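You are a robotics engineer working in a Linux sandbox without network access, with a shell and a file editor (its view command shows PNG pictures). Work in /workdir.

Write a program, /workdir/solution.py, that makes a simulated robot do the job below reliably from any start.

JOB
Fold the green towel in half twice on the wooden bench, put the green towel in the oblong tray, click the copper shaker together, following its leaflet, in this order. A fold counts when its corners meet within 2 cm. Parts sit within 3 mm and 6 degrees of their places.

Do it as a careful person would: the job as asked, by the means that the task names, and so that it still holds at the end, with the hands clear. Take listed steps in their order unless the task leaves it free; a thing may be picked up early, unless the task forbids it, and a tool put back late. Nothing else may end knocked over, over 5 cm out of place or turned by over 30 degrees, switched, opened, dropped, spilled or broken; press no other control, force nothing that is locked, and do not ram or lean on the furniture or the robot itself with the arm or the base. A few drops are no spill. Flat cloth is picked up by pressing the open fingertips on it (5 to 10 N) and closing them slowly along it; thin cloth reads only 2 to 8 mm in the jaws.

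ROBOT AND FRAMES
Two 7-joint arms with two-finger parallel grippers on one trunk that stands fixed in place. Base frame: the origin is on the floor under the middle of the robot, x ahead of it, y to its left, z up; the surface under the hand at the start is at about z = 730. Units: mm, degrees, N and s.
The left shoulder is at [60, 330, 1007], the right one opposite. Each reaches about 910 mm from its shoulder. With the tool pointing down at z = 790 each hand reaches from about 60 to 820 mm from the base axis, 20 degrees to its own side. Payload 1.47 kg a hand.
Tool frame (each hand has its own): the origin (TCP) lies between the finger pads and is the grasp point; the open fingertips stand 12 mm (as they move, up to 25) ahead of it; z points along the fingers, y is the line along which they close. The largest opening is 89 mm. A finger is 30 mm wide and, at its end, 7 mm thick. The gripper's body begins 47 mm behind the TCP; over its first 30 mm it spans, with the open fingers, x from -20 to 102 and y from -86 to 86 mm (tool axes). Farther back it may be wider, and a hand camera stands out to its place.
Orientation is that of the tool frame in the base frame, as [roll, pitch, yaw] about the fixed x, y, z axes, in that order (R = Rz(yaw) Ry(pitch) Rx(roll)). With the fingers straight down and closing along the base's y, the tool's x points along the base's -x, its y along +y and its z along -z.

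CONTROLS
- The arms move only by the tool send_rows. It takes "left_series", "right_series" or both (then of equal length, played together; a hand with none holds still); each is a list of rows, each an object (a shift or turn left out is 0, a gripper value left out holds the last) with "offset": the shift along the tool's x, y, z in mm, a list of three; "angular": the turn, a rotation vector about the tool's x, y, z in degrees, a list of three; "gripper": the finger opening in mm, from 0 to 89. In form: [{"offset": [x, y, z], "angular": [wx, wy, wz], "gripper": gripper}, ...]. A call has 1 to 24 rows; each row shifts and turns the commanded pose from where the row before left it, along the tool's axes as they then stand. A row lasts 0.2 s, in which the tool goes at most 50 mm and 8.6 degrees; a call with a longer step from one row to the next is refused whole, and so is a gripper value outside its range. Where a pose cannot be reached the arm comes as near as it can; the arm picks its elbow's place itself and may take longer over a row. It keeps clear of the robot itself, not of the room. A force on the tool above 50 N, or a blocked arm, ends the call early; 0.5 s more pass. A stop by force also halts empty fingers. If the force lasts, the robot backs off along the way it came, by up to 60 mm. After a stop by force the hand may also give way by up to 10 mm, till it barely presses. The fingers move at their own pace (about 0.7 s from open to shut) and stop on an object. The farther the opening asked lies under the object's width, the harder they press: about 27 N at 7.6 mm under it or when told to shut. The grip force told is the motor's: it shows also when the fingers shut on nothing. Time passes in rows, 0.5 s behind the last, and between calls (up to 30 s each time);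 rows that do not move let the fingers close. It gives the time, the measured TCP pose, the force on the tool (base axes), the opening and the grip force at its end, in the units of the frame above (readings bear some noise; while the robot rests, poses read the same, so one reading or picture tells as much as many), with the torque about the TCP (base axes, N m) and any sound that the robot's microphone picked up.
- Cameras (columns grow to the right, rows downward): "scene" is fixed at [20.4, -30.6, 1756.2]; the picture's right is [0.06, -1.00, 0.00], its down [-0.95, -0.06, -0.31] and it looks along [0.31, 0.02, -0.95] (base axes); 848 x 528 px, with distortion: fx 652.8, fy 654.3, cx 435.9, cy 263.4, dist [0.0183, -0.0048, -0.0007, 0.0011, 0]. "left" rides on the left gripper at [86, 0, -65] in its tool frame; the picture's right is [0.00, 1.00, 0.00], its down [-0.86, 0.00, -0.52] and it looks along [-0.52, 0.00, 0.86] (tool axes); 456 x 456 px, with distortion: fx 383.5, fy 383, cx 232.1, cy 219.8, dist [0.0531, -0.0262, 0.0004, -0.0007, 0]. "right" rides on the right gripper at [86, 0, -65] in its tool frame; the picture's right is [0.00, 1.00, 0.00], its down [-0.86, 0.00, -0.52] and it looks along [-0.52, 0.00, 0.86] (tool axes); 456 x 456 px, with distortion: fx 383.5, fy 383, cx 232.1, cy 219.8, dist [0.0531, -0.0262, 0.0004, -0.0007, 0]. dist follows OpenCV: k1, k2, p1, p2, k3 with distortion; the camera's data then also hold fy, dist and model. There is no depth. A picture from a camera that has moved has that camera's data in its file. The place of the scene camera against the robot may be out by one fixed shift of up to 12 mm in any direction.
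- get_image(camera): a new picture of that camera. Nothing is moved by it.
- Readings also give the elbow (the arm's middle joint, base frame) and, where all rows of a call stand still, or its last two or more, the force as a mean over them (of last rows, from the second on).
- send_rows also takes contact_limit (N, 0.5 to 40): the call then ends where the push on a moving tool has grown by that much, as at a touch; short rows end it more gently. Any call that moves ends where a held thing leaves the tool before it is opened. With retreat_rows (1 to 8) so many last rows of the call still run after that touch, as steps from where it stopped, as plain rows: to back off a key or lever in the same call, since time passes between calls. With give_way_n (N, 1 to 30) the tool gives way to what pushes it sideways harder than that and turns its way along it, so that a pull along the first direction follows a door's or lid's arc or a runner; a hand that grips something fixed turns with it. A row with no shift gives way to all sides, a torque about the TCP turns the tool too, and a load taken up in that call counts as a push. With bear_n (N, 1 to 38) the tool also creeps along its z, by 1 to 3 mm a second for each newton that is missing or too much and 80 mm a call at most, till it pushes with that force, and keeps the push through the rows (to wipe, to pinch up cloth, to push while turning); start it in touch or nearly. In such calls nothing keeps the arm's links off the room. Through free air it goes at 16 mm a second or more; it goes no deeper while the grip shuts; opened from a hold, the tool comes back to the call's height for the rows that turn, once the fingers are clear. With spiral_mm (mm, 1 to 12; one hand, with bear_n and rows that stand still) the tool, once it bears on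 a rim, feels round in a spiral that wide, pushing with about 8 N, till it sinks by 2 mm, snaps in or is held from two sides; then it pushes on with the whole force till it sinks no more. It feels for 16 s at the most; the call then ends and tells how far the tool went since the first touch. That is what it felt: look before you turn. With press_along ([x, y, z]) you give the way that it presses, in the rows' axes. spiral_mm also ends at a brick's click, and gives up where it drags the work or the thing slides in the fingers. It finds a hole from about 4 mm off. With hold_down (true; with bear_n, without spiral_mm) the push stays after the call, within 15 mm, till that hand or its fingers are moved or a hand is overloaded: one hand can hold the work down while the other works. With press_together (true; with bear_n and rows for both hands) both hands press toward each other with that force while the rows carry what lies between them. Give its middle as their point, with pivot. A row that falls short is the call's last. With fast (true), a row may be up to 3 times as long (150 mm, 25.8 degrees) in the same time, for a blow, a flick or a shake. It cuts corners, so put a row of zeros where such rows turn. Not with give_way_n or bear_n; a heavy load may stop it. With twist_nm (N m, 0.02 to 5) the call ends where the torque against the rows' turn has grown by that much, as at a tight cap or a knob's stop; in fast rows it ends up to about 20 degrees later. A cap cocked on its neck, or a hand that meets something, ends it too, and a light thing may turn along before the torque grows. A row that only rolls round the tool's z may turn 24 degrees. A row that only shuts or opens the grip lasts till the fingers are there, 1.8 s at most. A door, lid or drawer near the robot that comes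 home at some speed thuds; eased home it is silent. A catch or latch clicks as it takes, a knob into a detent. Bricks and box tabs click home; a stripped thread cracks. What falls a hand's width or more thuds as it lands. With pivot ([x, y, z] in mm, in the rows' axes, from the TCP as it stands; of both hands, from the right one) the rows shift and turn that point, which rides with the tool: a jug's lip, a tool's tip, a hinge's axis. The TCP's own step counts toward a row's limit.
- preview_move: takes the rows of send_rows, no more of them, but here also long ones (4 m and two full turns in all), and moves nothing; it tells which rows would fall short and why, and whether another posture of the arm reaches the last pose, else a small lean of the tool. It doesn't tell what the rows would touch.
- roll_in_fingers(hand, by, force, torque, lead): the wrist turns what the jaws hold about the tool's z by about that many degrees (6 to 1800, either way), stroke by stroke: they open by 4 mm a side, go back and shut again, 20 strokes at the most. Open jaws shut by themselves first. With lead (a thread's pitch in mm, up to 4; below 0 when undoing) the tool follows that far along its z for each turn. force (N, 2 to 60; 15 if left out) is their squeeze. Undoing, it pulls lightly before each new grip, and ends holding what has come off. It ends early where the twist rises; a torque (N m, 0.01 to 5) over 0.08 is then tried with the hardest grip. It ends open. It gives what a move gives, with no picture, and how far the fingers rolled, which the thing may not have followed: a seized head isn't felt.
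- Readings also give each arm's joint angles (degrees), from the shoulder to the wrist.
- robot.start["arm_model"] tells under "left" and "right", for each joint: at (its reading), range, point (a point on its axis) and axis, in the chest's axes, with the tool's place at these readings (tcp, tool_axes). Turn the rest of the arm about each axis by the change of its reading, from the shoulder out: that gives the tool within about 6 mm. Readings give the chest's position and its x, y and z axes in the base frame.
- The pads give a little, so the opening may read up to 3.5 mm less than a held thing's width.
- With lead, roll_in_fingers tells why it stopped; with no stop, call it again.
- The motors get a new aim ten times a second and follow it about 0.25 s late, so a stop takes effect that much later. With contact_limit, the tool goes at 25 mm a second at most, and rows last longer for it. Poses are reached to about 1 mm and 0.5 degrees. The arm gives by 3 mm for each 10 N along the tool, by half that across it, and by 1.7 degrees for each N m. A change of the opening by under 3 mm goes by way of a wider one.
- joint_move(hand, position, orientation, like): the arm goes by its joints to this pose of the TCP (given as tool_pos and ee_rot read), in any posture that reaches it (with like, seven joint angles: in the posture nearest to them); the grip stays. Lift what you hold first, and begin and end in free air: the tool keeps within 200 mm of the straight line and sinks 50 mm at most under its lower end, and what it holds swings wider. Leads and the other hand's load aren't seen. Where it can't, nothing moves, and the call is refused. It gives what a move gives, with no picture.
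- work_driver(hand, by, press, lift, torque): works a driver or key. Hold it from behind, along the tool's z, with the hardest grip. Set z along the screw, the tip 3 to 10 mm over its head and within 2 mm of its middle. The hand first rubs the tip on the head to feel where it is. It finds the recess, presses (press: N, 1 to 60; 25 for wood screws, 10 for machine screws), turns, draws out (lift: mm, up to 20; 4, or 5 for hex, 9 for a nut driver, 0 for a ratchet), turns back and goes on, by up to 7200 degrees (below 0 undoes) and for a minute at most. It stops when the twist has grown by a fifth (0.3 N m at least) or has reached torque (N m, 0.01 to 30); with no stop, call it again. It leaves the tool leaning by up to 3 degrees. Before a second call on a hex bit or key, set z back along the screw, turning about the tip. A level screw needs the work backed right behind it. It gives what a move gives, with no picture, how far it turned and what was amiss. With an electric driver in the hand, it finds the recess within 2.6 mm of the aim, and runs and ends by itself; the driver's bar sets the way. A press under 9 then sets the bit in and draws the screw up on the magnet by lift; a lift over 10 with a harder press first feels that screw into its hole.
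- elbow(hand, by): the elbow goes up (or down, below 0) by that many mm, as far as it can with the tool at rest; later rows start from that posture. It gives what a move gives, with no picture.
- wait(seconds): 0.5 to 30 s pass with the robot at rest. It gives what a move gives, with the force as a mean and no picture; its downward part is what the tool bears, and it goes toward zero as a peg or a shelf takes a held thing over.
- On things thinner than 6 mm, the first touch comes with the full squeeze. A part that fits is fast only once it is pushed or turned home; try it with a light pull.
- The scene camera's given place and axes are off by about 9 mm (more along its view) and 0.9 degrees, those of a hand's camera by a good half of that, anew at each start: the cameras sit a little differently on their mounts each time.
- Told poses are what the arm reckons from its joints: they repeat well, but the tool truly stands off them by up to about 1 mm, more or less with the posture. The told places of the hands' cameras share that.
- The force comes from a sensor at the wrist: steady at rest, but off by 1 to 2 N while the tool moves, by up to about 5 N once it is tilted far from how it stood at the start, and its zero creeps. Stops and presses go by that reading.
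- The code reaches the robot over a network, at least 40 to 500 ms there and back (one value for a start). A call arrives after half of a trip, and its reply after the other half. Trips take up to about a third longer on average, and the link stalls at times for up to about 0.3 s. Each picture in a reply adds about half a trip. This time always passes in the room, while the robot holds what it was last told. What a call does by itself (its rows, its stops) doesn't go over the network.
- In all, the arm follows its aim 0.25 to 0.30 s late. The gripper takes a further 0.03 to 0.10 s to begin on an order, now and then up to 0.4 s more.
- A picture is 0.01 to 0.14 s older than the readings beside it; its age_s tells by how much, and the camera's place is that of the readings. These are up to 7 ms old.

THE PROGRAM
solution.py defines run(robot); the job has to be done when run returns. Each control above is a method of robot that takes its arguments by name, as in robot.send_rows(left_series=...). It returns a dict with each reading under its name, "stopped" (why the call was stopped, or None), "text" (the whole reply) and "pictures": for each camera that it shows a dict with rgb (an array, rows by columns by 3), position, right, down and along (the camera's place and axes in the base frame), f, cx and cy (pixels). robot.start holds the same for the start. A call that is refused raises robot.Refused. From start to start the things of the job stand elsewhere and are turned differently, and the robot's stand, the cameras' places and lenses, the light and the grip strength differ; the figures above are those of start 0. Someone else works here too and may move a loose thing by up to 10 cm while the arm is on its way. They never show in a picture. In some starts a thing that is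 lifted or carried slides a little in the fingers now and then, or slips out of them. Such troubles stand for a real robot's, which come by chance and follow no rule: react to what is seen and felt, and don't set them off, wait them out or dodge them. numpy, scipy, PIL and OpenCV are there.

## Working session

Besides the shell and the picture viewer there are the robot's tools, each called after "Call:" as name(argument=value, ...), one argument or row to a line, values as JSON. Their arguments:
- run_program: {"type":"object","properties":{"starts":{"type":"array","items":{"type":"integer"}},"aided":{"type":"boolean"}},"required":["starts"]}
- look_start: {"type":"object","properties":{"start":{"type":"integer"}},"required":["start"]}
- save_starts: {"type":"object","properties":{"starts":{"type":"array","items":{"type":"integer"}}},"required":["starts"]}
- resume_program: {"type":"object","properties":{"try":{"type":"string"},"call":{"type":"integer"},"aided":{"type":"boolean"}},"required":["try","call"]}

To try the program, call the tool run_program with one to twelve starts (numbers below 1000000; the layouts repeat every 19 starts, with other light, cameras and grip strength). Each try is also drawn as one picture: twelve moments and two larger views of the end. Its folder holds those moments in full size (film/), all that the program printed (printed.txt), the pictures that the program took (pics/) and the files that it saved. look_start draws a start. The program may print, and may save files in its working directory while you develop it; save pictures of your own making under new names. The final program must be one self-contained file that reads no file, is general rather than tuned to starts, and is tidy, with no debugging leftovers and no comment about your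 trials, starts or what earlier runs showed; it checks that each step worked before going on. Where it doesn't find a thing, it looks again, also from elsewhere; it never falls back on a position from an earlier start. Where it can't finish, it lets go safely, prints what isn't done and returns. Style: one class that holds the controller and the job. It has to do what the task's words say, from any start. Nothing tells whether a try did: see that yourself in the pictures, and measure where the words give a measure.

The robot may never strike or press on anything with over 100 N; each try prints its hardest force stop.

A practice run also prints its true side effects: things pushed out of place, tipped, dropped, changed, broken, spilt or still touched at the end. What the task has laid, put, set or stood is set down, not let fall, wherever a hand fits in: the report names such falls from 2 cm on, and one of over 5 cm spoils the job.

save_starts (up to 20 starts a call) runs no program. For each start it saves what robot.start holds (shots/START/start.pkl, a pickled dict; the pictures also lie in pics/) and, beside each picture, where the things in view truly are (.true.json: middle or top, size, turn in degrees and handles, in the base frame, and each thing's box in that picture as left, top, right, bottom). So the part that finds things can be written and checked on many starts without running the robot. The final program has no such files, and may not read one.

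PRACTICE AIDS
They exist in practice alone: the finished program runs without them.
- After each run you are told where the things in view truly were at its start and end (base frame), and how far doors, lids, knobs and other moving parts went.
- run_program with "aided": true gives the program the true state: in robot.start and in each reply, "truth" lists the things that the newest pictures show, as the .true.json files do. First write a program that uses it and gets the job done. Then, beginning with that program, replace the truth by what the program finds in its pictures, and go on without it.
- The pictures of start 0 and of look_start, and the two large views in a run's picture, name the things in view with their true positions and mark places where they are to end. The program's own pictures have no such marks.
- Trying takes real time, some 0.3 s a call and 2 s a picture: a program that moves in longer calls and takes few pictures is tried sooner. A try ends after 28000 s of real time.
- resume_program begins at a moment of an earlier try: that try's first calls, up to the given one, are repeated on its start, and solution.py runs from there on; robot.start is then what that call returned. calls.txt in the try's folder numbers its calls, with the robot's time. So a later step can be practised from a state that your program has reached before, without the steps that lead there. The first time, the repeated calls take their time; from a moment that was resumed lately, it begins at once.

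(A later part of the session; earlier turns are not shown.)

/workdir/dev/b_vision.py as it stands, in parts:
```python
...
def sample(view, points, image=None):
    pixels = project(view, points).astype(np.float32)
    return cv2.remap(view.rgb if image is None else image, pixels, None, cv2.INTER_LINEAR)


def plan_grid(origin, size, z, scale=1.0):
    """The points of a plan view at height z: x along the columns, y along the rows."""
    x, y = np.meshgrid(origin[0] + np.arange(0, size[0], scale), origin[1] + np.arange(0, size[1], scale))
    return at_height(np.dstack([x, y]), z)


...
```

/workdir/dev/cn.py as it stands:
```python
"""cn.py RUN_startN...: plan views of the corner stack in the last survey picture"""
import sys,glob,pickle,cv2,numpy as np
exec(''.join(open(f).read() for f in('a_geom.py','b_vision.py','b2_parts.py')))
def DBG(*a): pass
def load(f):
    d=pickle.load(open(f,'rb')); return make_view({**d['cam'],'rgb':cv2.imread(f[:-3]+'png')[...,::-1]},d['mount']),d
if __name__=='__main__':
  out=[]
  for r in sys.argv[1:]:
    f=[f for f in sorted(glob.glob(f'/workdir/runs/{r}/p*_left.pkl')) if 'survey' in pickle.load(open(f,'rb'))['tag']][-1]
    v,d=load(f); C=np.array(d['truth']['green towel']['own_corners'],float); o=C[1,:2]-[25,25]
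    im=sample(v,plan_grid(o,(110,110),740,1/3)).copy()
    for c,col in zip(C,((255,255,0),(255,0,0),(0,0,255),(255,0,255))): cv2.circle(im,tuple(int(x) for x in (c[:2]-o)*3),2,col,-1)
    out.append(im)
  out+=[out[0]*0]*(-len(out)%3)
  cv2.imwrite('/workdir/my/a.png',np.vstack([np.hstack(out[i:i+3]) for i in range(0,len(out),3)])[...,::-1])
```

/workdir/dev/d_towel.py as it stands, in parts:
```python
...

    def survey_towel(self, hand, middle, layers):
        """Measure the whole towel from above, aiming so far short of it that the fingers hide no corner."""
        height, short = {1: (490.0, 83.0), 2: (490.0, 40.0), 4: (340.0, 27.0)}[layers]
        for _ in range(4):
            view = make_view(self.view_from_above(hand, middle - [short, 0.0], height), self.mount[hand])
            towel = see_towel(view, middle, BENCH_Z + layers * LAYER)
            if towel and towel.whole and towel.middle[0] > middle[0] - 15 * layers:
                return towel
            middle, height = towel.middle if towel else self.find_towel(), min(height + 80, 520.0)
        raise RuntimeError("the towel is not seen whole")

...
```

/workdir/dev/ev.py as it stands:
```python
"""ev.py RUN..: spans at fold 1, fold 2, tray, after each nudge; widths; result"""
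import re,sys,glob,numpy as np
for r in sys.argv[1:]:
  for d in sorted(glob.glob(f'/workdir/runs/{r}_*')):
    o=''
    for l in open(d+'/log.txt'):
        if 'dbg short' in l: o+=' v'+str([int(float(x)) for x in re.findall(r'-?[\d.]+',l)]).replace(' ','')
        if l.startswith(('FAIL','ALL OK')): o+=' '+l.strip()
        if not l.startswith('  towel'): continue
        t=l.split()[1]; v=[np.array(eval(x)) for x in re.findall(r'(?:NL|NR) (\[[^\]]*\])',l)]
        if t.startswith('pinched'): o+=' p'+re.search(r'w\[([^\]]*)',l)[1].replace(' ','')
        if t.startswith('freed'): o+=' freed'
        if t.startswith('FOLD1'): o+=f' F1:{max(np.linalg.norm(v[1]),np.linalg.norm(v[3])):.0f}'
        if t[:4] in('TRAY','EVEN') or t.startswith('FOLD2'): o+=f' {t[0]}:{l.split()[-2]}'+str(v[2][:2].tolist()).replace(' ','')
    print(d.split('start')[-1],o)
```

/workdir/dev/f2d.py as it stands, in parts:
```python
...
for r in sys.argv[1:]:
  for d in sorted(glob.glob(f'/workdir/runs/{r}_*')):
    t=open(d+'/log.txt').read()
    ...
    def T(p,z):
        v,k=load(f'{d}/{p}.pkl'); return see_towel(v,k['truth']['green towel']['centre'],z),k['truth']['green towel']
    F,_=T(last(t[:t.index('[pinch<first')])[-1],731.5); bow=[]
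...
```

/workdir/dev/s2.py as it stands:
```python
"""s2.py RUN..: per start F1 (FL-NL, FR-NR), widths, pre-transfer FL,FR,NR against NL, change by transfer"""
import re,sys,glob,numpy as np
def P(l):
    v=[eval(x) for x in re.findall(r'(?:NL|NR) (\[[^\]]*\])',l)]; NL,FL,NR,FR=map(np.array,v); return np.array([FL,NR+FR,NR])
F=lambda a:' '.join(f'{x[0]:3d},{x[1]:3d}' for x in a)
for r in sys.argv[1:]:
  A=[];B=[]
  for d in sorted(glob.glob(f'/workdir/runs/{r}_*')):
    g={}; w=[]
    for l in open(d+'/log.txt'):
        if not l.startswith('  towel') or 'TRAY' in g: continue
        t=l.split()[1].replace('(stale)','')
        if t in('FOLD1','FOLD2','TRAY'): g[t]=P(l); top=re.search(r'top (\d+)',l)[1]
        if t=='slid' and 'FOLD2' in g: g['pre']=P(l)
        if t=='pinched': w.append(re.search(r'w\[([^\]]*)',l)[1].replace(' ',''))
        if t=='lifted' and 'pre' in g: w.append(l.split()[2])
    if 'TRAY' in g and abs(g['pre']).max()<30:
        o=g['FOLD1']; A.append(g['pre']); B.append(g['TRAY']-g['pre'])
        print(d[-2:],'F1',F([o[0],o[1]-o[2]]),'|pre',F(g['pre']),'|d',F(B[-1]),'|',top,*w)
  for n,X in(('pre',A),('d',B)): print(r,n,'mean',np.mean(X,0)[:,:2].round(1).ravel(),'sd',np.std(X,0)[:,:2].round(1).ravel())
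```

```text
truly, at the start (base frame, mm): green towel middle [610.0, -12.0, 731.0], its own corners [[770.0, 201.0, 731.0], [470.0, 207.0, 731.0], [457.0, -215.0, 731.0], [757.0, -221.0, 732.0]], 100% lying open; wooden bench top [699.0, -301.0, 730.0], turned 90.0 degrees; tray top [557.0, 325.0, 734.0], turned -92.0 degrees; shaker boot middle [616.0, -306.0, 739.0], turned -133.0 degrees; shaker tin middle [642.0, -427.0, 774.0], turned -113.0 degrees; strainer middle [518.0, -366.0, 737.0], turned -82.0 degrees; shaker dome middle [738.0, -314.0, 751.0], turned 172.0 degrees; shaker cap middle [448.0, -403.0, 739.0], turned 95.0 degrees; blue box inner wall middle [578.0, -501.0, 731.0], turned to 0.0 degrees (shut 90.0, open 0.0); blue box right front ear middle [463.0, -554.0, 731.0], turned to -0.0 degrees (shut 90.0, open 0.0); blue box wall top middle [578.0, -528.0, 731.0], turned to -0.0 degrees (shut 90.0, open 0.0); blue box front wall middle [578.0, -555.0, 731.0], turned to -0.0 degrees (shut 90.0, open 0.0); blue box right side middle [463.0, -666.0, 731.0], turned to 0.0 degrees (shut 90.0, open 0.0); blue box left front ear middle [694.0, -554.0, 731.0], turned to -0.0 degrees (shut 90.0, open 0.0); brandy middle [762.0, -479.0, 739.0], turned -90.0 degrees; blue box middle [578.0, -666.0, 731.0], turned -180.0 degrees
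truly, at the end (base frame, mm): green towel middle [559.0, 330.0, 743.0], its own corners [[466.0, 262.0, 736.0], [466.0, 264.0, 735.0], [465.0, 261.0, 742.0], [461.0, 261.0, 738.0]], 23% lying open; wooden bench top [699.0, -301.0, 730.0], turned 90.0 degrees; tray top [557.0, 325.0, 734.0], turned -92.0 degrees; shaker boot middle [620.0, -305.0, 739.0], turned -133.0 degrees; shaker tin middle [621.0, -305.0, 778.0], turned -113.0 degrees; shaker dome middle [621.0, -305.0, 833.0], turned 172.0 degrees; shaker cap middle [621.0, -305.0, 853.0], turned 96.0 degrees; blue box right front ear middle [463.0, -554.0, 731.0], turned to -0.0 degrees (shut 90.0, open 0.0); ring handle middle [555.0, 530.0, 760.0], turned 90.0 degrees; blue box right side middle [463.0, -666.0, 731.0], turned to 0.0 degrees (shut 90.0, open 0.0); blue box inner wall middle [578.0, -501.0, 731.0], turned to 0.0 degrees (shut 90.0, open 0.0); cover ring middle [555.0, 605.0, 736.0], turned 90.0 degrees; blue box wall top middle [578.0, -528.0, 731.0], turned to -0.0 degrees (shut 90.0, open 0.0); blue box front wall middle [578.0, -555.0, 731.0], turned to -0.0 degrees (shut 90.0, open 0.0); oblong tray middle [557.0, 325.0, 740.0], turned -92.0 degrees
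truly, parts that move: blue box inner wall turns from 90 (shut) to 0 (open) degrees: 0 at the start, 0 to 0 on the way, 0 at the end; blue box right front ear turns from 90 (shut) to 0 (open) degrees: -0 at the start, -0 to -0 on the way, -0 at the end; blue box wall top turns from 90 (shut) to 0 (open) degrees: -0 at the start, -0 to -0 on the way, -0 at the end; blue box front wall turns from 90 (shut) to 0 (open) degrees: -0 at the start, -0 to -0 on the way, -0 at the end; blue box right side turns from 90 (shut) to 0 (open) degrees: 0 at the start, 0 to 0 on the way, 0 at the end; blue box left front ear turns from 90 (shut) to 0 (open) degrees: -0 at the start, -0 to -0 on the way, -0 at the end; blue box left side turns from 90 (shut) to 0 (open) degrees: 0 at the start, 0 to 0 on the way, 0 at the end

start 90: the program ran to its end; ended at 409 s after 227 calls; force stops 0; side effects: none; picture: runs/097_start90/film.png
truly, at the start (base frame, mm): green towel middle [457.0, 92.0, 731.0], its own corners [[616.0, 305.0, 731.0], [316.0, 311.0, 731.0], [305.0, -112.0, 731.0], [604.0, -117.0, 732.0]], 100% lying open; wooden bench top [549.0, -201.0, 730.0], turned 90.0 degrees; shaker boot middle [418.0, -222.0, 739.0], turned -20.0 degrees; shaker tin middle [519.0, -294.0, 774.0], turned 166.0 degrees; strainer middle [425.0, -321.0, 737.0], turned 69.0 degrees; shaker dome middle [523.0, -195.0, 751.0], turned -98.0 degrees; shaker cap middle [303.0, -345.0, 739.0], turned -48.0 degrees; shaker leaflet middle [721.0, -86.0, 863.0], turned -90.0 degrees; blue box inner wall middle [428.0, -401.0, 731.0], turned to 0.0 degrees (shut 90.0, open 0.0); oblong tray middle [491.0, 415.0, 740.0], turned -89.0 degrees; blue box wall top middle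 [428.0, -428.0, 731.0], turned to -0.0 degrees (shut 90.0, open 0.0); blue box front wall middle [428.0, -455.0, 731.0], turned to -0.0 degrees (shut 90.0, open 0.0); blue box right front ear middle [313.0, -454.0, 731.0], turned to -0.0 degrees (shut 90.0, open 0.0); brandy middle [612.0, -380.0, 739.0], turned -90.0 degrees; blue box left front ear middle [544.0, -454.0, 731.0], turned to -0.0 degrees (shut 90.0, open 0.0); curacao middle [612.0, -485.0, 739.0], turned -90.0 degrees
truly, at the end (base frame, mm): green towel middle [491.0, 426.0, 744.0], its own corners [[402.0, 360.0, 736.0], [401.0, 360.0, 735.0], [414.0, 345.0, 741.0], [402.0, 342.0, 737.0]], 23% lying open; wooden bench top [549.0, -201.0, 730.0], turned 90.0 degrees; tray top [491.0, 415.0, 734.0], turned -89.0 degrees; shaker boot middle [421.0, -221.0, 739.0], turned -20.0 degrees; shaker tin middle [421.0, -221.0, 778.0], turned 167.0 degrees; shaker dome middle [421.0, -221.0, 833.0], turned -98.0 degrees; shaker cap middle [421.0, -221.0, 853.0], turned -48.0 degrees; blue box right front ear middle [313.0, -454.0, 731.0], turned to -0.0 degrees (shut 90.0, open 0.0); blue box right side middle [313.0, -566.0, 731.0], turned to 0.0 degrees (shut 90.0, open 0.0); blue box front wall middle [428.0, -455.0, 731.0], turned to -0.0 degrees (shut 90.0, open 0.0); blue box wall top middle [428.0, -428.0, 731.0], turned to -0.0 degrees (shut 90.0, open 0.0); blue box inner wall middle [428.0, -401.0, 731.0], turned to 0.0 degrees (shut 90.0, open 0.0); ring handle middle [405.0, 630.0, 760.0], turned 90.0 degrees; blue box middle [428.0, -566.0, 731.0], turned -180.0 degrees; oblong tray middle [491.0, 415.0, 740.0], turned -89.0 degrees; blue box right back ear middle [313.0, -676.0, 731.0], turned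 to 0.0 degrees (shut 90.0, open 0.0)
truly, parts that move: blue box inner wall turns from 90 (shut) to 0 (open) degrees: 0 at the start, 0 to 0 on the way, 0 at the end; blue box wall top turns from 90 (shut) to 0 (open) degrees: -0 at the start, -0 to -0 on the way, -0 at the end; blue box front wall turns from 90 (shut) to 0 (open) degrees: -0 at the start, -0 to -0 on the way, -0 at the end; blue box right front ear turns from 90 (shut) to 0 (open) degrees: -0 at the start, -0 to -0 on the way, -0 at the end; blue box left front ear turns from 90 (shut) to 0 (open) degrees: -0 at the start, -0 to -0 on the way, -0 at the end; blue box right side turns from 90 (shut) to 0 (open) degrees: 0 at the start, 0 to 0 on the way, 0 at the end; blue box right back ear turns from 90 (shut) to 0 (open) degrees: 0 at the start, 0 to 0 on the way, 0 at the end; blue box back wall turns from 90 (shut) to 0 (open) degrees: -0 at the start, -0 to -0 on the way, -0 at the end

start 91: the program ran to its end; ended at 405 s after 216 calls; force stops 0; side effects: none; picture: runs/097_start91/film.png
truly, at the start (base frame, mm): green towel middle [585.0, 38.0, 731.0], its own corners [[743.0, 252.0, 731.0], [443.0, 256.0, 731.0], [434.0, -167.0, 731.0], [734.0, -170.0, 732.0]], 100% lying open; wooden bench top [649.0, -251.0, 730.0], turned 90.0 degrees; tray top [576.0, 366.0, 734.0], turned -90.0 degrees; shaker boot middle [667.0, -314.0, 739.0], turned 39.0 degrees; shaker tin middle [548.0, -343.0, 774.0], turned -168.0 degrees; strainer middle [408.0, -224.0, 737.0], turned 83.0 degrees; shaker dome middle [670.0, -220.0, 751.0], turned 97.0 degrees; shaker cap middle [474.0, -356.0, 739.0], turned -156.0 degrees; blue box inner wall middle [528.0, -451.0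, 731.0], turned to 0.0 degrees (shut 90.0, open 0.0); blue box right front ear middle [412.0, -504.0, 731.0], turned to -0.0 degrees (shut 90.0, open 0.0); blue box wall top middle [528.0, -478.0, 731.0], turned to -0.0 degrees (shut 90.0, open 0.0); oblong tray middle [576.0, 366.0, 740.0], turned -90.0 degrees; blue box front wall middle [528.0, -506.0, 731.0], turned to -0.0 degrees (shut 90.0, open 0.0)
truly, at the end (base frame, mm): green towel middle [571.0, 361.0, 746.0], its own corners [[484.0, 300.0, 736.0], [488.0, 301.0, 735.0], [487.0, 305.0, 743.0], [483.0, 307.0, 737.0]], 21% lying open; wooden bench top [649.0, -251.0, 730.0], turned 90.0 degrees; tray top [576.0, 369.0, 734.0], turned -91.0 degrees; shaker boot middle [670.0, -314.0, 739.0], turned 39.0 degrees; shaker tin middle [671.0, -314.0, 778.0], turned -167.0 degrees; shaker dome middle [671.0, -314.0, 833.0], turned 98.0 degrees; shaker cap middle [671.0, -314.0, 853.0], turned -156.0 degrees; blue box right front ear middle [412.0, -504.0, 731.0], turned to -0.0 degrees (shut 90.0, open 0.0); blue box right side middle [412.0, -616.0, 731.0], turned to 0.0 degrees (shut 90.0, open 0.0); ring handle middle [505.0, 580.0, 760.0], turned 90.0 degrees; blue box wall top middle [528.0, -478.0, 731.0], turned to -0.0 degrees (shut 90.0, open 0.0); blue box inner wall middle [528.0, -451.0, 731.0], turned to 0.0 degrees (shut 90.0, open 0.0); blue box front wall middle [528.0, -506.0, 731.0], turned to -0.0 degrees (shut 90.0, open 0.0); blue box middle [528.0, -616.0, 731.0], turned 180.0 degrees; cover ring middle [505.0, 655.0, 736.0], turned 90.0 degrees; blue box right back ear middle [413.0, -727.0, 731.0], turned to 0.0 degrees (shut 90.0, open 0.0)
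truly, parts that move: blue box inner wall turns from 90 (shut) to 0 (open) degrees: 0 at the start, 0 to 0 on the way, 0 at the end; blue box right front ear turns from 90 (shut) to 0 (open) degrees: -0 at the start, -0 to -0 on the way, -0 at the end; blue box wall top turns from 90 (shut) to 0 (open) degrees: -0 at the start, -0 to -0 on the way, -0 at the end; blue box front wall turns from 90 (shut) to 0 (open) degrees: -0 at the start, -0 to -0 on the way, -0 at the end; blue box right side turns from 90 (shut) to 0 (open) degrees: 0 at the start, 0 to 0 on the way, 0 at the end; blue box right back ear turns from 90 (shut) to 0 (open) degrees: 0 at the start, 0 to 0 on the way, 0 at the end; blue box left front ear turns from 90 (shut) to 0 (open) degrees: -0 at the start, -0 to -0 on the way, -0 at the end; blue box left side turns from 90 (shut) to 0 (open) degrees: 0 at the start, 0 to 0 on the way, 0 at the end

start 92: the program ran to its end; ended at 397 s after 217 calls; force stops 0; side effects: none; picture: runs/097_start92/film.png
truly, at the start (base frame, mm): green towel middle [505.0, 129.0, 731.0], its own corners [[662.0, 344.0, 731.0], [362.0, 347.0, 731.0], [354.0, -76.0, 731.0], [654.0, -79.0, 732.0]], 100% lying open; wooden bench top [599.0, -151.0, 730.0], turned 90.0 degrees; tray top [550.0, 451.0, 734.0], turned -90.0 degrees; shaker boot middle [472.0, -175.0, 739.0], turned 39.0 degrees; shaker tin middle [456.0, -278.0, 774.0], turned 164.0 degrees; strainer middle [360.0, -131.0, 737.0], turned -27.0 degrees; shaker dome middle [626.0, -163.0, 751.0], turned 150.0 degrees; shaker cap middle [634.0, -247.0, 739.0], turned -128.0 degrees; blue box inner wall middle [478.0, -351.0, 731.0], turned to 0.0 degrees (shut 90.0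, open 0.0); oblong tray middle [550.0, 451.0, 740.0], turned -90.0 degrees; blue box wall top middle [478.0, -378.0, 731.0], turned to -0.0 degrees (shut 90.0, open 0.0); blue box right front ear middle [363.0, -404.0, 731.0], turned to -0.0 degrees (shut 90.0, open 0.0); blue box front wall middle [478.0, -405.0, 731.0], turned to -0.0 degrees (shut 90.0, open 0.0); brandy middle [662.0, -329.0, 739.0], turned -90.0 degrees; shaker leaflet middle [799.0, -35.0, 863.0], turned -90.0 degrees; blue box left front ear middle [594.0, -404.0, 731.0], turned to -0.0 degrees (shut 90.0, open 0.0)
truly, at the end (base frame, mm): green towel middle [547.0, 454.0, 743.0], its own corners [[465.0, 380.0, 737.0], [467.0, 381.0, 735.0], [468.0, 377.0, 742.0], [458.0, 374.0, 739.0]], 23% lying open; wooden bench top [599.0, -151.0, 730.0], turned 90.0 degrees; tray top [550.0, 451.0, 734.0], turned -90.0 degrees; shaker boot middle [475.0, -174.0, 739.0], turned 39.0 degrees; shaker tin middle [476.0, -173.0, 778.0], turned 164.0 degrees; shaker dome middle [476.0, -173.0, 833.0], turned 151.0 degrees; shaker cap middle [476.0, -173.0, 853.0], turned -127.0 degrees; blue box right side middle [363.0, -516.0, 731.0], turned to 0.0 degrees (shut 90.0, open 0.0); blue box right front ear middle [363.0, -404.0, 731.0], turned to -0.0 degrees (shut 90.0, open 0.0); blue box right back ear middle [363.0, -626.0, 731.0], turned to 0.0 degrees (shut 90.0, open 0.0); blue box middle [478.0, -516.0, 731.0], turned -180.0 degrees; blue box front wall middle [478.0, -405.0, 731.0], turned to -0.0 degrees (shut 90.0, open 0.0); blue box wall top middle [478.0, -378.0, 731.0], turned to -0.0 degrees (shut 90.0, open 0.0); blue box inner wall middle [478.0, -351.0, 731.0], turned to 0.0 degrees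 (shut 90.0, open 0.0); ring handle middle [455.0, 680.0, 760.0], turned 90.0 degrees; blue box back wall middle [478.0, -627.0, 731.0], turned to -0.0 degrees (shut 90.0, open 0.0)
truly, parts that move: blue box inner wall turns from 90 (shut) to 0 (open) degrees: 0 at the start, 0 to 0 on the way, 0 at the end; blue box wall top turns from 90 (shut) to 0 (open) degrees: -0 at the start, -0 to -0 on the way, -0 at the end; blue box right front ear turns from 90 (shut) to 0 (open) degrees: -0 at the start, -0 to -0 on the way, -0 at the end; blue box front wall turns from 90 (shut) to 0 (open) degrees: -0 at the start, -0 to -0 on the way, -0 at the end; blue box left front ear turns from 90 (shut) to 0 (open) degrees: -0 at the start, -0 to -0 on the way, -0 at the end; blue box right side turns from 90 (shut) to 0 (open) degrees: 0 at the start, 0 to 0 on the way, 0 at the end; blue box right back ear turns from 90 (shut) to 0 (open) degrees: 0 at the start, 0 to 0 on the way, 0 at the end; blue box back wall turns from 90 (shut) to 0 (open) degrees: -0 at the start, -0 to -0 on the way, -0 at the end

start 93: the program ran to its end; ended at 480 s after 223 calls; force stops 0; side effects: none; picture: runs/097_start93/film.png
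truly, at the start (base frame, mm): green towel middle [568.0, -44.0, 731.0], its own corners [[721.0, 174.0, 731.0], [421.0, 170.0, 731.0], [422.0, -252.0, 731.0], [722.0, -248.0, 732.0]], 100% lying open; wooden bench top [699.0, -301.0, 730.0], turned 90.0 degrees; tray top [625.0, 329.0, 734.0], turned -89.0 degrees; shaker boot middle [447.0, -424.0, 739.0], turned -21.0 degrees; shaker tin middle [736.0, -310.0, 774.0], turned 73.0 degrees; strainer middle [454.0, -289.0, 737.0], turned -71.0 degrees; shaker dome middle [568.0, -296.0, 751.0], turned -158.0 degrees; shaker cap middle [533.0, -380.0, 739.0], turned 162.0 degrees; blue box right front ear middle [463.0, -554.0, 731.0], turned to -0.0 degrees (shut 90.0, open 0.0); blue box inner wall middle [578.0, -501.0, 731.0], turned to 0.0 degrees (shut 90.0, open 0.0); blue box wall top middle [578.0, -528.0, 731.0], turned to -0.0 degrees (shut 90.0, open 0.0); blue box front wall middle [578.0, -555.0, 731.0], turned to -0.0 degrees (shut 90.0, open 0.0); blue box right side middle [463.0, -666.0, 731.0], turned to 0.0 degrees (shut 90.0, open 0.0); blue box middle [578.0, -666.0, 731.0], turned -180.0 degrees; blue box left front ear middle [694.0, -554.0, 731.0], turned to -0.0 degrees (shut 90.0, open 0.0); brandy middle [762.0, -479.0, 739.0], turned -90.0 degrees
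truly, at the end (base frame, mm): green towel middle [628.0, 331.0, 744.0], its own corners [[541.0, 257.0, 737.0], [545.0, 260.0, 735.0], [549.0, 258.0, 742.0], [541.0, 256.0, 739.0]], 21% lying open; wooden bench top [699.0, -301.0, 730.0], turned 90.0 degrees; tray top [625.0, 329.0, 734.0], turned -89.0 degrees; shaker boot middle [451.0, -425.0, 739.0], turned -20.0 degrees; shaker tin middle [452.0, -425.0, 778.0], turned 73.0 degrees; shaker dome middle [452.0, -425.0, 833.0], turned -158.0 degrees; shaker cap middle [452.0, -425.0, 853.0], turned 163.0 degrees; blue box right front ear middle [463.0, -554.0, 731.0], turned to -0.0 degrees (shut 90.0, open 0.0); ring handle middle [555.0, 530.0, 760.0], turned 90.0 degrees; blue box right side middle [463.0, -666.0, 731.0], turned to 0.0 degrees (shut 90.0, open 0.0); blue box inner wall middle [578.0, -501.0, 731.0], turned to 0.0 degrees (shut 90.0, open 0.0); blue box wall top middle [578.0, -528.0, 731.0], turned to -0.0 degrees (shut 90.0, open 0.0); cover ring middle [555.0, 605.0, 736.0], turned 90.0 degrees; blue box front wall middle [578.0, -555.0, 731.0], turned to -0.0 degrees (shut 90.0, open 0.0)
truly, parts that move: blue box right front ear turns from 90 (shut) to 0 (open) degrees: -0 at the start, -0 to -0 on the way, -0 at the end; blue box inner wall turns from 90 (shut) to 0 (open) degrees: 0 at the start, 0 to 0 on the way, 0 at the end; blue box wall top turns from 90 (shut) to 0 (open) degrees: -0 at the start, -0 to -0 on the way, -0 at the end; blue box front wall turns from 90 (shut) to 0 (open) degrees: -0 at the start, -0 to -0 on the way, -0 at the end; blue box right side turns from 90 (shut) to 0 (open) degrees: 0 at the start, 0 to 0 on the way, 0 at the end; blue box left front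 ear turns from 90 (shut) to 0 (open) degrees: -0 at the start, -0 to -0 on the way, -0 at the end; blue box left side turns from 90 (shut) to 0 (open) degrees: 0 at the start, 0 to 0 on the way, 0 at the end; blue box right back ear turns from 90 (shut) to 0 (open) degrees: 0 at the start, 0 to 0 on the way, 0 at the end

start 94: the program ran to its end; ended at 472 s after 266 calls; force stops 0; side effects: none; picture: runs/097_start94/film.png
truly, at the start (base frame, mm): green towel middle [543.0, 72.0, 731.0], its own corners [[708.0, 281.0, 731.0], [409.0, 295.0, 731.0], [385.0, -127.0, 731.0], [684.0, -141.0, 732.0]], 100% lying open; wooden bench top [649.0, -201.0, 730.0], turned 90.0 degrees; tray top [513.0, 420.0, 734.0], turned -86.0 degrees; shaker boot middle [648.0, -273.0, 739.0], turned 91.0 degrees; shaker tin middle [570.0, -189.0, 774.0], turned 19.0 degrees; strainer middle [557.0, -331.0, 737.0], turned 17.0 degrees; shaker dome middle [436.0, -205.0, 751.0], turned 147.0 degrees; shaker cap middle [453.0, -335.0, 739.0], turned -124.0 degrees; blue box inner wall middle [528.0, -401.0, 731.0], turned to 0.0 degrees (shut 90.0, open 0.0); blue box wall top middle [528.0, -428.0, 731.0], turned to -0.0 degrees (shut 90.0, open 0.0); blue box right front ear middle [413.0, -454.0, 731.0], turned to -0.0 degrees (shut 90.0, open 0.0); blue box front wall middle [528.0, -455.0, 731.0], turned to -0.0 degrees (shut 90.0, open 0.0); blue box left front ear middle [644.0, -454.0, 731.0], turned to -0.0 degrees (shut 90.0, open 0.0); blue box right side middle [413.0, -566.0, 731.0], turned to 0.0 degrees (shut 90.0, open 0.0); blue box middle [528.0, -566.0, 731.0], turned -180.0 degrees; brandy middle [712.0, -379.0, 739.0], turned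 -90.0 degrees
truly, at the end (base frame, mm): green towel middle [513.0, 403.0, 745.0], its own corners [[429.0, 334.0, 736.0], [433.0, 344.0, 735.0], [422.0, 337.0, 742.0], [424.0, 327.0, 738.0]], 22% lying open; wooden bench top [649.0, -201.0, 730.0], turned 90.0 degrees; tray top [513.0, 420.0, 734.0], turned -86.0 degrees; shaker boot middle [651.0, -273.0, 739.0], turned 90.0 degrees; shaker tin middle [652.0, -272.0, 778.0], turned 17.0 degrees; shaker dome middle [652.0, -272.0, 833.0], turned 160.0 degrees; shaker cap middle [652.0, -272.0, 853.0], turned -124.0 degrees; blue box right front ear middle [413.0, -454.0, 731.0], turned to -0.0 degrees (shut 90.0, open 0.0); blue box right side middle [413.0, -566.0, 731.0], turned to 0.0 degrees (shut 90.0, open 0.0); oblong tray middle [513.0, 420.0, 740.0], turned -86.0 degrees; blue box front wall middle [528.0, -455.0, 731.0], turned to -0.0 degrees (shut 90.0, open 0.0); ring handle middle [505.0, 630.0, 760.0], turned 90.0 degrees; blue box wall top middle [528.0, -428.0, 731.0], turned to -0.0 degrees (shut 90.0, open 0.0); blue box right back ear middle [413.0, -676.0, 731.0], turned to 0.0 degrees (shut 90.0, open 0.0); blue box inner wall middle [528.0, -401.0, 731.0], turned to 0.0 degrees (shut 90.0, open 0.0); blue box middle [528.0, -566.0, 731.0], turned -180.0 degrees
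truly, parts that move: blue box inner wall turns from 90 (shut) to 0 (open) degrees: 0 at the start, 0 to 0 on the way, 0 at the end; blue box wall top turns from 90 (shut) to 0 (open) degrees: -0 at the start, -0 to -0 on the way, -0 at the end; blue box right front ear turns from 90 (shut) to 0 (open) degrees: -0 at the start, -0 to -0 on the way, -0 at the end; blue box front wall turns from 90 (shut) to 0 (open) degrees: -0 at the start, -0 to -0 on the way, -0 at the end; blue box left front ear turns from 90 (shut) to 0 (open) degrees: -0 at the start, -0 to -0 on the way, -0 at the end; blue box right side turns from 90 (shut) to 0 (open) degrees: 0 at the start, 0 to 0 on the way, 0 at the end; blue box right back ear turns from 90 (shut) to 0 (open) degrees: 0 at the start, 0 to 0 on the way, 0 at the end; blue box back wall turns from 90 (shut) to 0 (open) degrees: -0 at the start, -0 to -0 on the way, -0 at the end

start 95: the program ran to its end; ended at 413 s after 206 calls; force stops 0; side effects: none; picture: runs/097_start95/film.png
truly, at the start (base frame, mm): green towel middle [405.0, 29.0, 731.0], its own corners [[563.0, 244.0, 731.0], [262.0, 247.0, 731.0], [254.0, -176.0, 731.0], [554.0, -179.0, 732.0]], 100% lying open; wooden bench top [499.0, -251.0, 730.0], turned 90.0 degrees; shaker boot middle [414.0, -257.0, 739.0], turned 8.0 degrees; shaker tin middle [443.0, -345.0, 774.0], turned -84.0 degrees; strainer middle [294.0, -267.0, 737.0], turned 77.0 degrees; shaker dome middle [514.0, -225.0, 751.0], turned 74.0 degrees; shaker cap middle [264.0, -369.0, 739.0], turned -141.0 degrees; blue box inner wall middle [378.0, -451.0, 731.0], turned to 0.0 degrees (shut 90.0, open 0.0); blue box wall top middle [378.0, -478.0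, 731.0], turned to -0.0 degrees (shut 90.0, open 0.0); blue box front wall middle [378.0, -505.0, 731.0], turned to -0.0 degrees (shut 90.0, open 0.0); brandy middle [562.0, -430.0, 739.0], turned -90.0 degrees; blue box left front ear middle [494.0, -504.0, 731.0], turned to -0.0 degrees (shut 90.0, open 0.0); curacao middle [562.0, -535.0, 739.0], turned -90.0 degrees; blue box right front ear middle [263.0, -504.0, 731.0], turned to -0.0 degrees (shut 90.0, open 0.0); shaker leaflet middle [702.0, -170.0, 863.0], turned -90.0 degrees; blue box middle [378.0, -616.0, 731.0], turned -180.0 degrees
truly, at the end (base frame, mm): green towel middle [372.0, 376.0, 745.0], its own corners [[268.0, 320.0, 736.0], [272.0, 314.0, 735.0], [284.0, 315.0, 744.0], [272.0, 313.0, 738.0]], 22% lying open; wooden bench top [499.0, -251.0, 730.0], turned 90.0 degrees; tray top [375.0, 375.0, 734.0], turned -90.0 degrees; shaker boot middle [416.0, -257.0, 739.0], turned 9.0 degrees; shaker tin middle [416.0, -257.0, 778.0], turned -84.0 degrees; shaker dome middle [416.0, -257.0, 833.0], turned 75.0 degrees; shaker cap middle [416.0, -257.0, 853.0], turned -141.0 degrees; ring handle middle [355.0, 580.0, 760.0], turned 90.0 degrees; blue box right front ear middle [263.0, -504.0, 731.0], turned to -0.0 degrees (shut 90.0, open 0.0); blue box wall top middle [378.0, -478.0, 731.0], turned to -0.0 degrees (shut 90.0, open 0.0); blue box inner wall middle [378.0, -451.0, 731.0], turned to 0.0 degrees (shut 90.0, open 0.0); blue box front wall middle [378.0, -505.0, 731.0], turned to -0.0 degrees (shut 90.0, open 0.0); oblong tray middle [375.0, 375.0, 740.0], turned -90.0 degrees; green shot cup middle [440.0, 580.0, 758.0], turned 90.0 degrees; blue box right side middle [263.0,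 -616.0, 731.0], turned to 0.0 degrees (shut 90.0, open 0.0); blue box middle [378.0, -616.0, 731.0], turned -180.0 degrees
truly, parts that move: blue box inner wall turns from 90 (shut) to 0 (open) degrees: 0 at the start, 0 to 0 on the way, 0 at the end; blue box wall top turns from 90 (shut) to 0 (open) degrees: -0 at the start, -0 to -0 on the way, -0 at the end; blue box front wall turns from 90 (shut) to 0 (open) degrees: -0 at the start, -0 to -0 on the way, -0 at the end; blue box left front ear turns from 90 (shut) to 0 (open) degrees: -0 at the start, -0 to -0 on the way, -0 at the end; blue box right front ear turns from 90 (shut) to 0 (open) degrees: -0 at the start, -0 to -0 on the way, -0 at the end; blue box right side turns from 90 (shut) to 0 (open) degrees: 0 at the start, 0 to 0 on the way, 0 at the end; blue box left side turns from 90 (shut) to 0 (open) degrees: 0 at the start, 0 to 0 on the way, 0 at the end

start 96: the program ran to its end; ended at 394 s after 217 calls; force stops 0; side effects: none; picture: runs/097_start96/film.png
truly, at the start (base frame, mm): green towel middle [537.0, 39.0, 731.0], its own corners [[690.0, 255.0, 731.0], [390.0, 253.0, 731.0], [390.0, -170.0, 731.0], [690.0, -166.0, 732.0]], 100% lying open; wooden bench top [649.0, -251.0, 730.0], turned 90.0 degrees; tray top [541.0, 354.0, 734.0], turned -89.0 degrees; shaker boot middle [499.0, -354.0, 739.0], turned -81.0 degrees; shaker tin middle [654.0, -279.0, 774.0], turned 81.0 degrees; strainer middle [495.0, -266.0, 737.0], turned -4.0 degrees; shaker dome middle [405.0, -267.0, 751.0], turned -80.0 degrees; shaker cap middle [381.0, -362.0, 739.0], turned -176.0 degrees; blue box inner wall middle [528.0, -451.0, 731.0], turned to 0.0 degrees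 (shut 90.0, open 0.0); blue box right front ear middle [413.0, -504.0, 731.0], turned to -0.0 degrees (shut 90.0, open 0.0); blue box wall top middle [528.0, -478.0, 731.0], turned to -0.0 degrees (shut 90.0, open 0.0); blue box front wall middle [528.0, -505.0, 731.0], turned to -0.0 degrees (shut 90.0, open 0.0); oblong tray middle [541.0, 354.0, 740.0], turned -89.0 degrees; blue box left front ear middle [644.0, -504.0, 731.0], turned to -0.0 degrees (shut 90.0, open 0.0); brandy middle [712.0, -429.0, 739.0], turned -90.0 degrees; blue box right side middle [413.0, -616.0, 731.0], turned to 0.0 degrees (shut 90.0, open 0.0)
truly, at the end (base frame, mm): green towel middle [535.0, 359.0, 745.0], its own corners [[441.0, 284.0, 737.0], [444.0, 287.0, 735.0], [453.0, 287.0, 743.0], [446.0, 282.0, 738.0]], 23% lying open; wooden bench top [649.0, -251.0, 730.0], turned 90.0 degrees; tray top [541.0, 354.0, 734.0], turned -89.0 degrees; shaker boot middle [502.0, -354.0, 739.0], turned -80.0 degrees; shaker tin middle [502.0, -354.0, 778.0], turned 81.0 degrees; shaker dome middle [502.0, -354.0, 833.0], turned -84.0 degrees; shaker cap middle [502.0, -354.0, 853.0], turned -177.0 degrees; blue box right front ear middle [413.0, -504.0, 731.0], turned to -0.0 degrees (shut 90.0, open 0.0); blue box right side middle [413.0, -616.0, 731.0], turned to 0.0 degrees (shut 90.0, open 0.0); ring handle middle [505.0, 580.0, 760.0], turned 90.0 degrees; blue box wall top middle [528.0, -478.0, 731.0], turned to -0.0 degrees (shut 90.0, open 0.0); blue box inner wall middle [528.0, -451.0, 731.0], turned to 0.0 degrees (shut 90.0, open 0.0); blue box front wall middle [528.0, -505.0, 731.0], turned to -0.0 degrees (shut 90.0, open 0.0); oblong tray middle [541.0, 354.0, 740.0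], turned -89.0 degrees; blue box middle [528.0, -616.0, 731.0], turned -180.0 degrees; blue box right back ear middle [413.0, -726.0, 731.0], turned to 0.0 degrees (shut 90.0, open 0.0)
truly, parts that move: blue box inner wall turns from 90 (shut) to 0 (open) degrees: 0 at the start, 0 to 0 on the way, 0 at the end; blue box right front ear turns from 90 (shut) to 0 (open) degrees: -0 at the start, -0 to -0 on the way, -0 at the end; blue box wall top turns from 90 (shut) to 0 (open) degrees: -0 at the start, -0 to -0 on the way, -0 at the end; blue box front wall turns from 90 (shut) to 0 (open) degrees: -0 at the start, -0 to -0 on the way, -0 at the end; blue box left front ear turns from 90 (shut) to 0 (open) degrees: -0 at the start, -0 to -0 on the way, -0 at the end; blue box right side turns from 90 (shut) to 0 (open) degrees: 0 at the start, 0 to 0 on the way, 0 at the end; blue box right back ear turns from 90 (shut) to 0 (open) degrees: 0 at the start, 0 to 0 on the way, 0 at the end

start 97: the program ran to its end; ended at 385 s after 219 calls; force stops 0; side effects: none; picture: runs/097_start97/film.png
truly, at the start (base frame, mm): green towel middle [505.0, 29.0, 731.0], its own corners [[663.0, 244.0, 731.0], [362.0, 247.0, 731.0], [354.0, -176.0, 731.0], [654.0, -179.0, 732.0]], 100% lying open; wooden bench top [599.0, -251.0, 730.0], turned 90.0 degrees; tray top [499.0, 364.0, 734.0], turned -93.0 degrees; shaker boot middle [463.0, -249.0, 739.0], turned -140.0 degrees; shaker tin middle [456.0, -364.0, 774.0], turned 99.0 degrees; strainer middle [349.0, -268.0, 737.0], turned 23.0 degrees; shaker dome middle [591.0, -318.0, 751.0], turned -44.0 degrees; shaker cap middle [616.0, -224.0, 739.0], turned 118.0 degrees; blue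 box inner wall middle [478.0, -451.0, 731.0], turned to 0.0 degrees (shut 90.0, open 0.0); blue box wall top middle [478.0, -478.0, 731.0], turned to -0.0 degrees (shut 90.0, open 0.0); blue box front wall middle [478.0, -505.0, 731.0], turned to -0.0 degrees (shut 90.0, open 0.0); blue box left front ear middle [594.0, -504.0, 731.0], turned to -0.0 degrees (shut 90.0, open 0.0); brandy middle [662.0, -429.0, 739.0], turned -90.0 degrees; curacao middle [662.0, -534.0, 739.0], turned -90.0 degrees; blue box middle [478.0, -616.0, 731.0], turned -180.0 degrees; blue box left side middle [594.0, -616.0, 731.0], turned to 0.0 degrees (shut 90.0, open 0.0)
truly, at the end (base frame, mm): green towel middle [499.0, 365.0, 746.0], its own corners [[404.0, 306.0, 737.0], [406.0, 309.0, 735.0], [411.0, 305.0, 743.0], [403.0, 305.0, 740.0]], 22% lying open; wooden bench top [599.0, -251.0, 730.0], turned 90.0 degrees; tray top [499.0, 364.0, 734.0], turned -93.0 degrees; shaker boot middle [466.0, -248.0, 739.0], turned -140.0 degrees; shaker tin middle [467.0, -248.0, 778.0], turned 99.0 degrees; blue box right front ear middle [363.0, -504.0, 731.0], turned to -0.0 degrees (shut 90.0, open 0.0); ring handle middle [455.0, 580.0, 760.0], turned 90.0 degrees; blue box right side middle [363.0, -616.0, 731.0], turned to 0.0 degrees (shut 90.0, open 0.0); blue box wall top middle [478.0, -478.0, 731.0], turned to -0.0 degrees (shut 90.0, open 0.0); blue box inner wall middle [478.0, -451.0, 731.0], turned to 0.0 degrees (shut 90.0, open 0.0); blue box front wall middle [478.0, -505.0, 731.0], turned to -0.0 degrees (shut 90.0, open 0.0); oblong tray middle [499.0, 364.0, 740.0], turned -93.0 degrees; blue box middle [478.0, -616.0, 731.0], turned -180.0 degrees; green shot cup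 middle [540.0, 580.0, 758.0], turned 90.0 degrees; cover ring middle [455.0, 655.0, 736.0], turned 90.0 degrees; blue shot cup middle [540.0, 655.0, 758.0], turned 90.0 degrees
truly, parts that move: blue box inner wall turns from 90 (shut) to 0 (open) degrees: 0 at the start, 0 to 0 on the way, 0 at the end; blue box wall top turns from 90 (shut) to 0 (open) degrees: -0 at the start, -0 to -0 on the way, -0 at the end; blue box front wall turns from 90 (shut) to 0 (open) degrees: -0 at the start, -0 to -0 on the way, -0 at the end; blue box left front ear turns from 90 (shut) to 0 (open) degrees: -0 at the start, -0 to -0 on the way, -0 at the end; blue box left side turns from 90 (shut) to 0 (open) degrees: 0 at the start, 0 to 0 on the way, 0 at the end; blue box right front ear turns from 90 (shut) to 0 (open) degrees: -0 at the start, -0 to -0 on the way, -0 at the end; blue box right side turns from 90 (shut) to 0 (open) degrees: 0 at the start, 0 to 0 on the way, 0 at the end
```

```bash
cd /workdir/dev; python3 ev.py 097; python3 s2.py 097; python3 f2d.py 097; grep -h "dbg lower" ../runs/097_*/log.txt | tr '\n' ' '
```

```text
84  p4.8,3.6 F1:14 p9.6 p5.2 F:11[-3,-6] p10.8 T:13[4,3] v[-13,-3] ALL OK
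85  p2.7,2.7 F1:10 p6.6 F:10[-4,1] p12.1 T:10[4,3] v[-9,-4] ALL OK
87  p2.7,2.7 F1:13 p6.3 F:15[-6,-1] p10.7 T:16[6,6] v[-12,-14] E:16[6,-1] v[-12,-13] ALL OK
89  p2.9,3.2 F1:8 p7.2 F:10[-4,2] p11.2 T:8[-1,-3] v[-3,-5] ALL OK
90  p2.9,2.9 F1:16 p4.3 F:23[-21,-3] p8.9 T:21[13,-15] v[-11,-5] ALL OK
91  p4.5,3.6 F1:9 p6.7 F:11[1,-2] p11.2 T:9[-1,4] v[-7,-6] ALL OK
92  p2.7,2.7 F1:10 p4.5 F:16[-8,-1] p7.5 T:12[1,-4] v[-9,-4] ALL OK
93  p3.1,2.7 F1:10 p6.5 F:11[-7,-4] p13.9 T:9[4,-2] v[-8,-6] ALL OK
94  p2.6,2.3 F1:11 p7.6 F:11[-2,3] p10.9 T:20[-5,17] v[-3,-21] E:25[-17,11] v[5,-26] E:19[-11,-7] v[2,-16] ALL OK
95  p4.1,3.2 F1:11 p6.5 F:14[-7,-6] p11.1 T:19[12,1] v[-14,-6] ALL OK
96  p2.9,2.9 F1:13 p6.8 F:13[-6,-6] p6.8 T:14[9,0] v[-4,-10] ALL OK
97  p2.8,2.8 F1:9 p6.0 F:12[-6,-3] p11.6 T:10[5,-4] v[-8,-4] ALL OK
84 F1  -3,  2  -6, 10 |pre  -3, -3  -3, -4   7, -4 |d  -3,  5  -5,  6  -3,  7 | 772 4.8,3.6 9.6 5.2 10.8 w9.6
85 F1  -6,  1  -4,  7 |pre  -1, -7  -5, -7   0, -4 |d  -2,  8   0,  9   4,  7 | 786 2.7,2.7 6.6 12.1 w11.7
87 F1  -7,  1  -9,  8 |pre  -2, -7  -5,-14   1, -7 |d  -6, 15  -1, 10   5, 13 | 770 2.7,2.7 6.3 10.7 w10.5
89 F1  -6, -2   1,  5 |pre   2, -6  -4, -5  -1, -4 |d  -2,  4  -1,  2   0,  1 | 783 2.9,3.2 7.2 11.2 w10.8
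90 F1 -14, -6  -1,  2 |pre   4,-14  -8,-23   5,-22 |d  -3, 14   9,  5   8,  7 | 777 2.9,2.9 4.3 8.9 w6.5
91 F1  -6,  0  -2,  6 |pre   0, -6  -2,  4   2,  1 |d  -4,  5  -3,  2  -3,  3 | 772 4.5,3.6 6.7 11.2 w11.2
92 F1  -9, -3  -1,  4 |pre   2, -9  -8,-13   1, -9 |d  -4,  8  -1,  6   0,  5 | 776 2.7,2.7 4.5 7.5 w5.1
93 F1  -7,  0  -5,  8 |pre  -1, -7  -2,-10   3, -7 |d  -3,  4  -2,  6   1,  5 | 766 3.1,2.7 6.5 13.9 w13.3
94 F1  -5,  2  -5,  8 |pre  -1, -4  -6, -6  -2, -2 |d  -3,  2   0,  3  -3, 19 | 772 2.6,2.3 7.6 10.9 w10.9
95 F1  -7,  0  -7,  7 |pre  -1, -7  -1,-13   7, -9 |d  -3, 13   1, 12   5, 10 | 776 4.1,3.2 6.5 11.1 w10.8
96 F1  -8,  0  -8,  8 |pre  -1, -9   0,-13   7, -7 |d  -2,  6   2,  8   2,  7 | 783 2.9,2.9 6.8 6.8 w6.0
97 F1  -8, -2  -3,  6 |pre   1, -7  -3, -8   3, -6 |d  -3,  4   0,  4   2,  2 | 776 2.8,2.8 6.0 11.6 w10.8
097 pre mean [-0.1 -7.2 -3.9 -9.3  2.8 -6.7] sd [1.9 2.6 2.5 6.4 3.  5.4]
097 d mean [-3.2  7.3 -0.1  6.1  1.5  7.2] sd [1.1 4.2 3.3 3.  3.4 4.8]
097_start84 bow -6 -10 | shear -7 -10 | near -3 back -2 far mismatch 8 -2
097_start85 bow -6 -9 | shear -8 -10 | near 3 back -2 far mismatch 12 2
097_start87 bow -7 -10 | shear -7 -10 | near 1 back -7 far mismatch 12 -3
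097_start89 bow -6 -10 | shear -7 -10 | near 4 back -2 far mismatch 13 4
097_start90 bow -6 -9 | shear -5 -8 | near 5 back -14 far mismatch 7 -9
097_start91 bow -6 -10 | shear -7 -10 | near 0 back 6 far mismatch 5 10
097_start92 bow -7 -10 | shear -6 -9 | near 4 back -6 far mismatch 15 -2
097_start93 bow -6 -10 | shear -8 -11 | near -1 back -5 far mismatch 22 0
097_start94 bow -6 -10 | shear -7 -10 | near 4 back -2 far mismatch 10 0
097_start95 bow -6 -11 | shear -6 -10 | near -3 back -6 far mismatch 11 -0
097_start96 bow -6 -10 | shear -6 -11 | near -4 back -5 far mismatch 12 -2
097_start97 bow -7 -10 | shear -6 -11 | near -0 back -3 far mismatch 10 1
   dbg lower 0.0    dbg lower 0.0    dbg lower 0.0    dbg lower 0.0    dbg lower 0.0    dbg lower 0.0    dbg lower 0.0    dbg lower 0.0    dbg lower 0.0    dbg lower 0.0    dbg lower 0.0    dbg lower 0.0 
```

```bash
cd /workdir/dev; cat > le.py <<'P'
"""le.py RUN: last towel survey of each start, as a plan view"""
import sys
exec(open('cn.py').read().split("if __name__")[0]); out=[]
for r in sys.argv[1:]:
 for d in sorted(glob.glob(f'/workdir/runs/{r}_*')):
    p=[l.split()[2] for l in open(d+'/log.txt') if 'PIC' in l and 'survey_towel' in l][-1]; v,k=load(f'{d}/{p}.pkl'); t=k['truth']['green towel']
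    im=sample(v,plan_grid(np.array(t['centre'][:2])-[135,110],(270,220),742,1/1.35)).transpose(1,0,2)[::-1,::-1].copy()
    cv2.putText(im,f"{d[-11:]} {t['lies_open']} {t['top_z']:.0f}",(4,16),0,0.5,(255,255,0),1); out.append(im)
n=min(len(out),4); out+=[out[0]*0]*(-len(out)%n); cv2.imwrite('/workdir/my/a.png',np.vstack([np.hstack(out[i:i+n]) for i in range(0,len(out),n)])[...,::-1])
P
python3 le.py 097; grep "parts" ../runs/097_start97/log.txt | tail -3 | cut -c1-250
```

```text
  parts gripped w33.5 cap [615, -225, 730, 749] t0
  parts touch -10.4 cap [466, -250, 844, 863] t0 | dome [466, -249, 812, 855] t0
  parts pressed 0.3 snaps 1 cap [467, -248, 843, 862] t0
```

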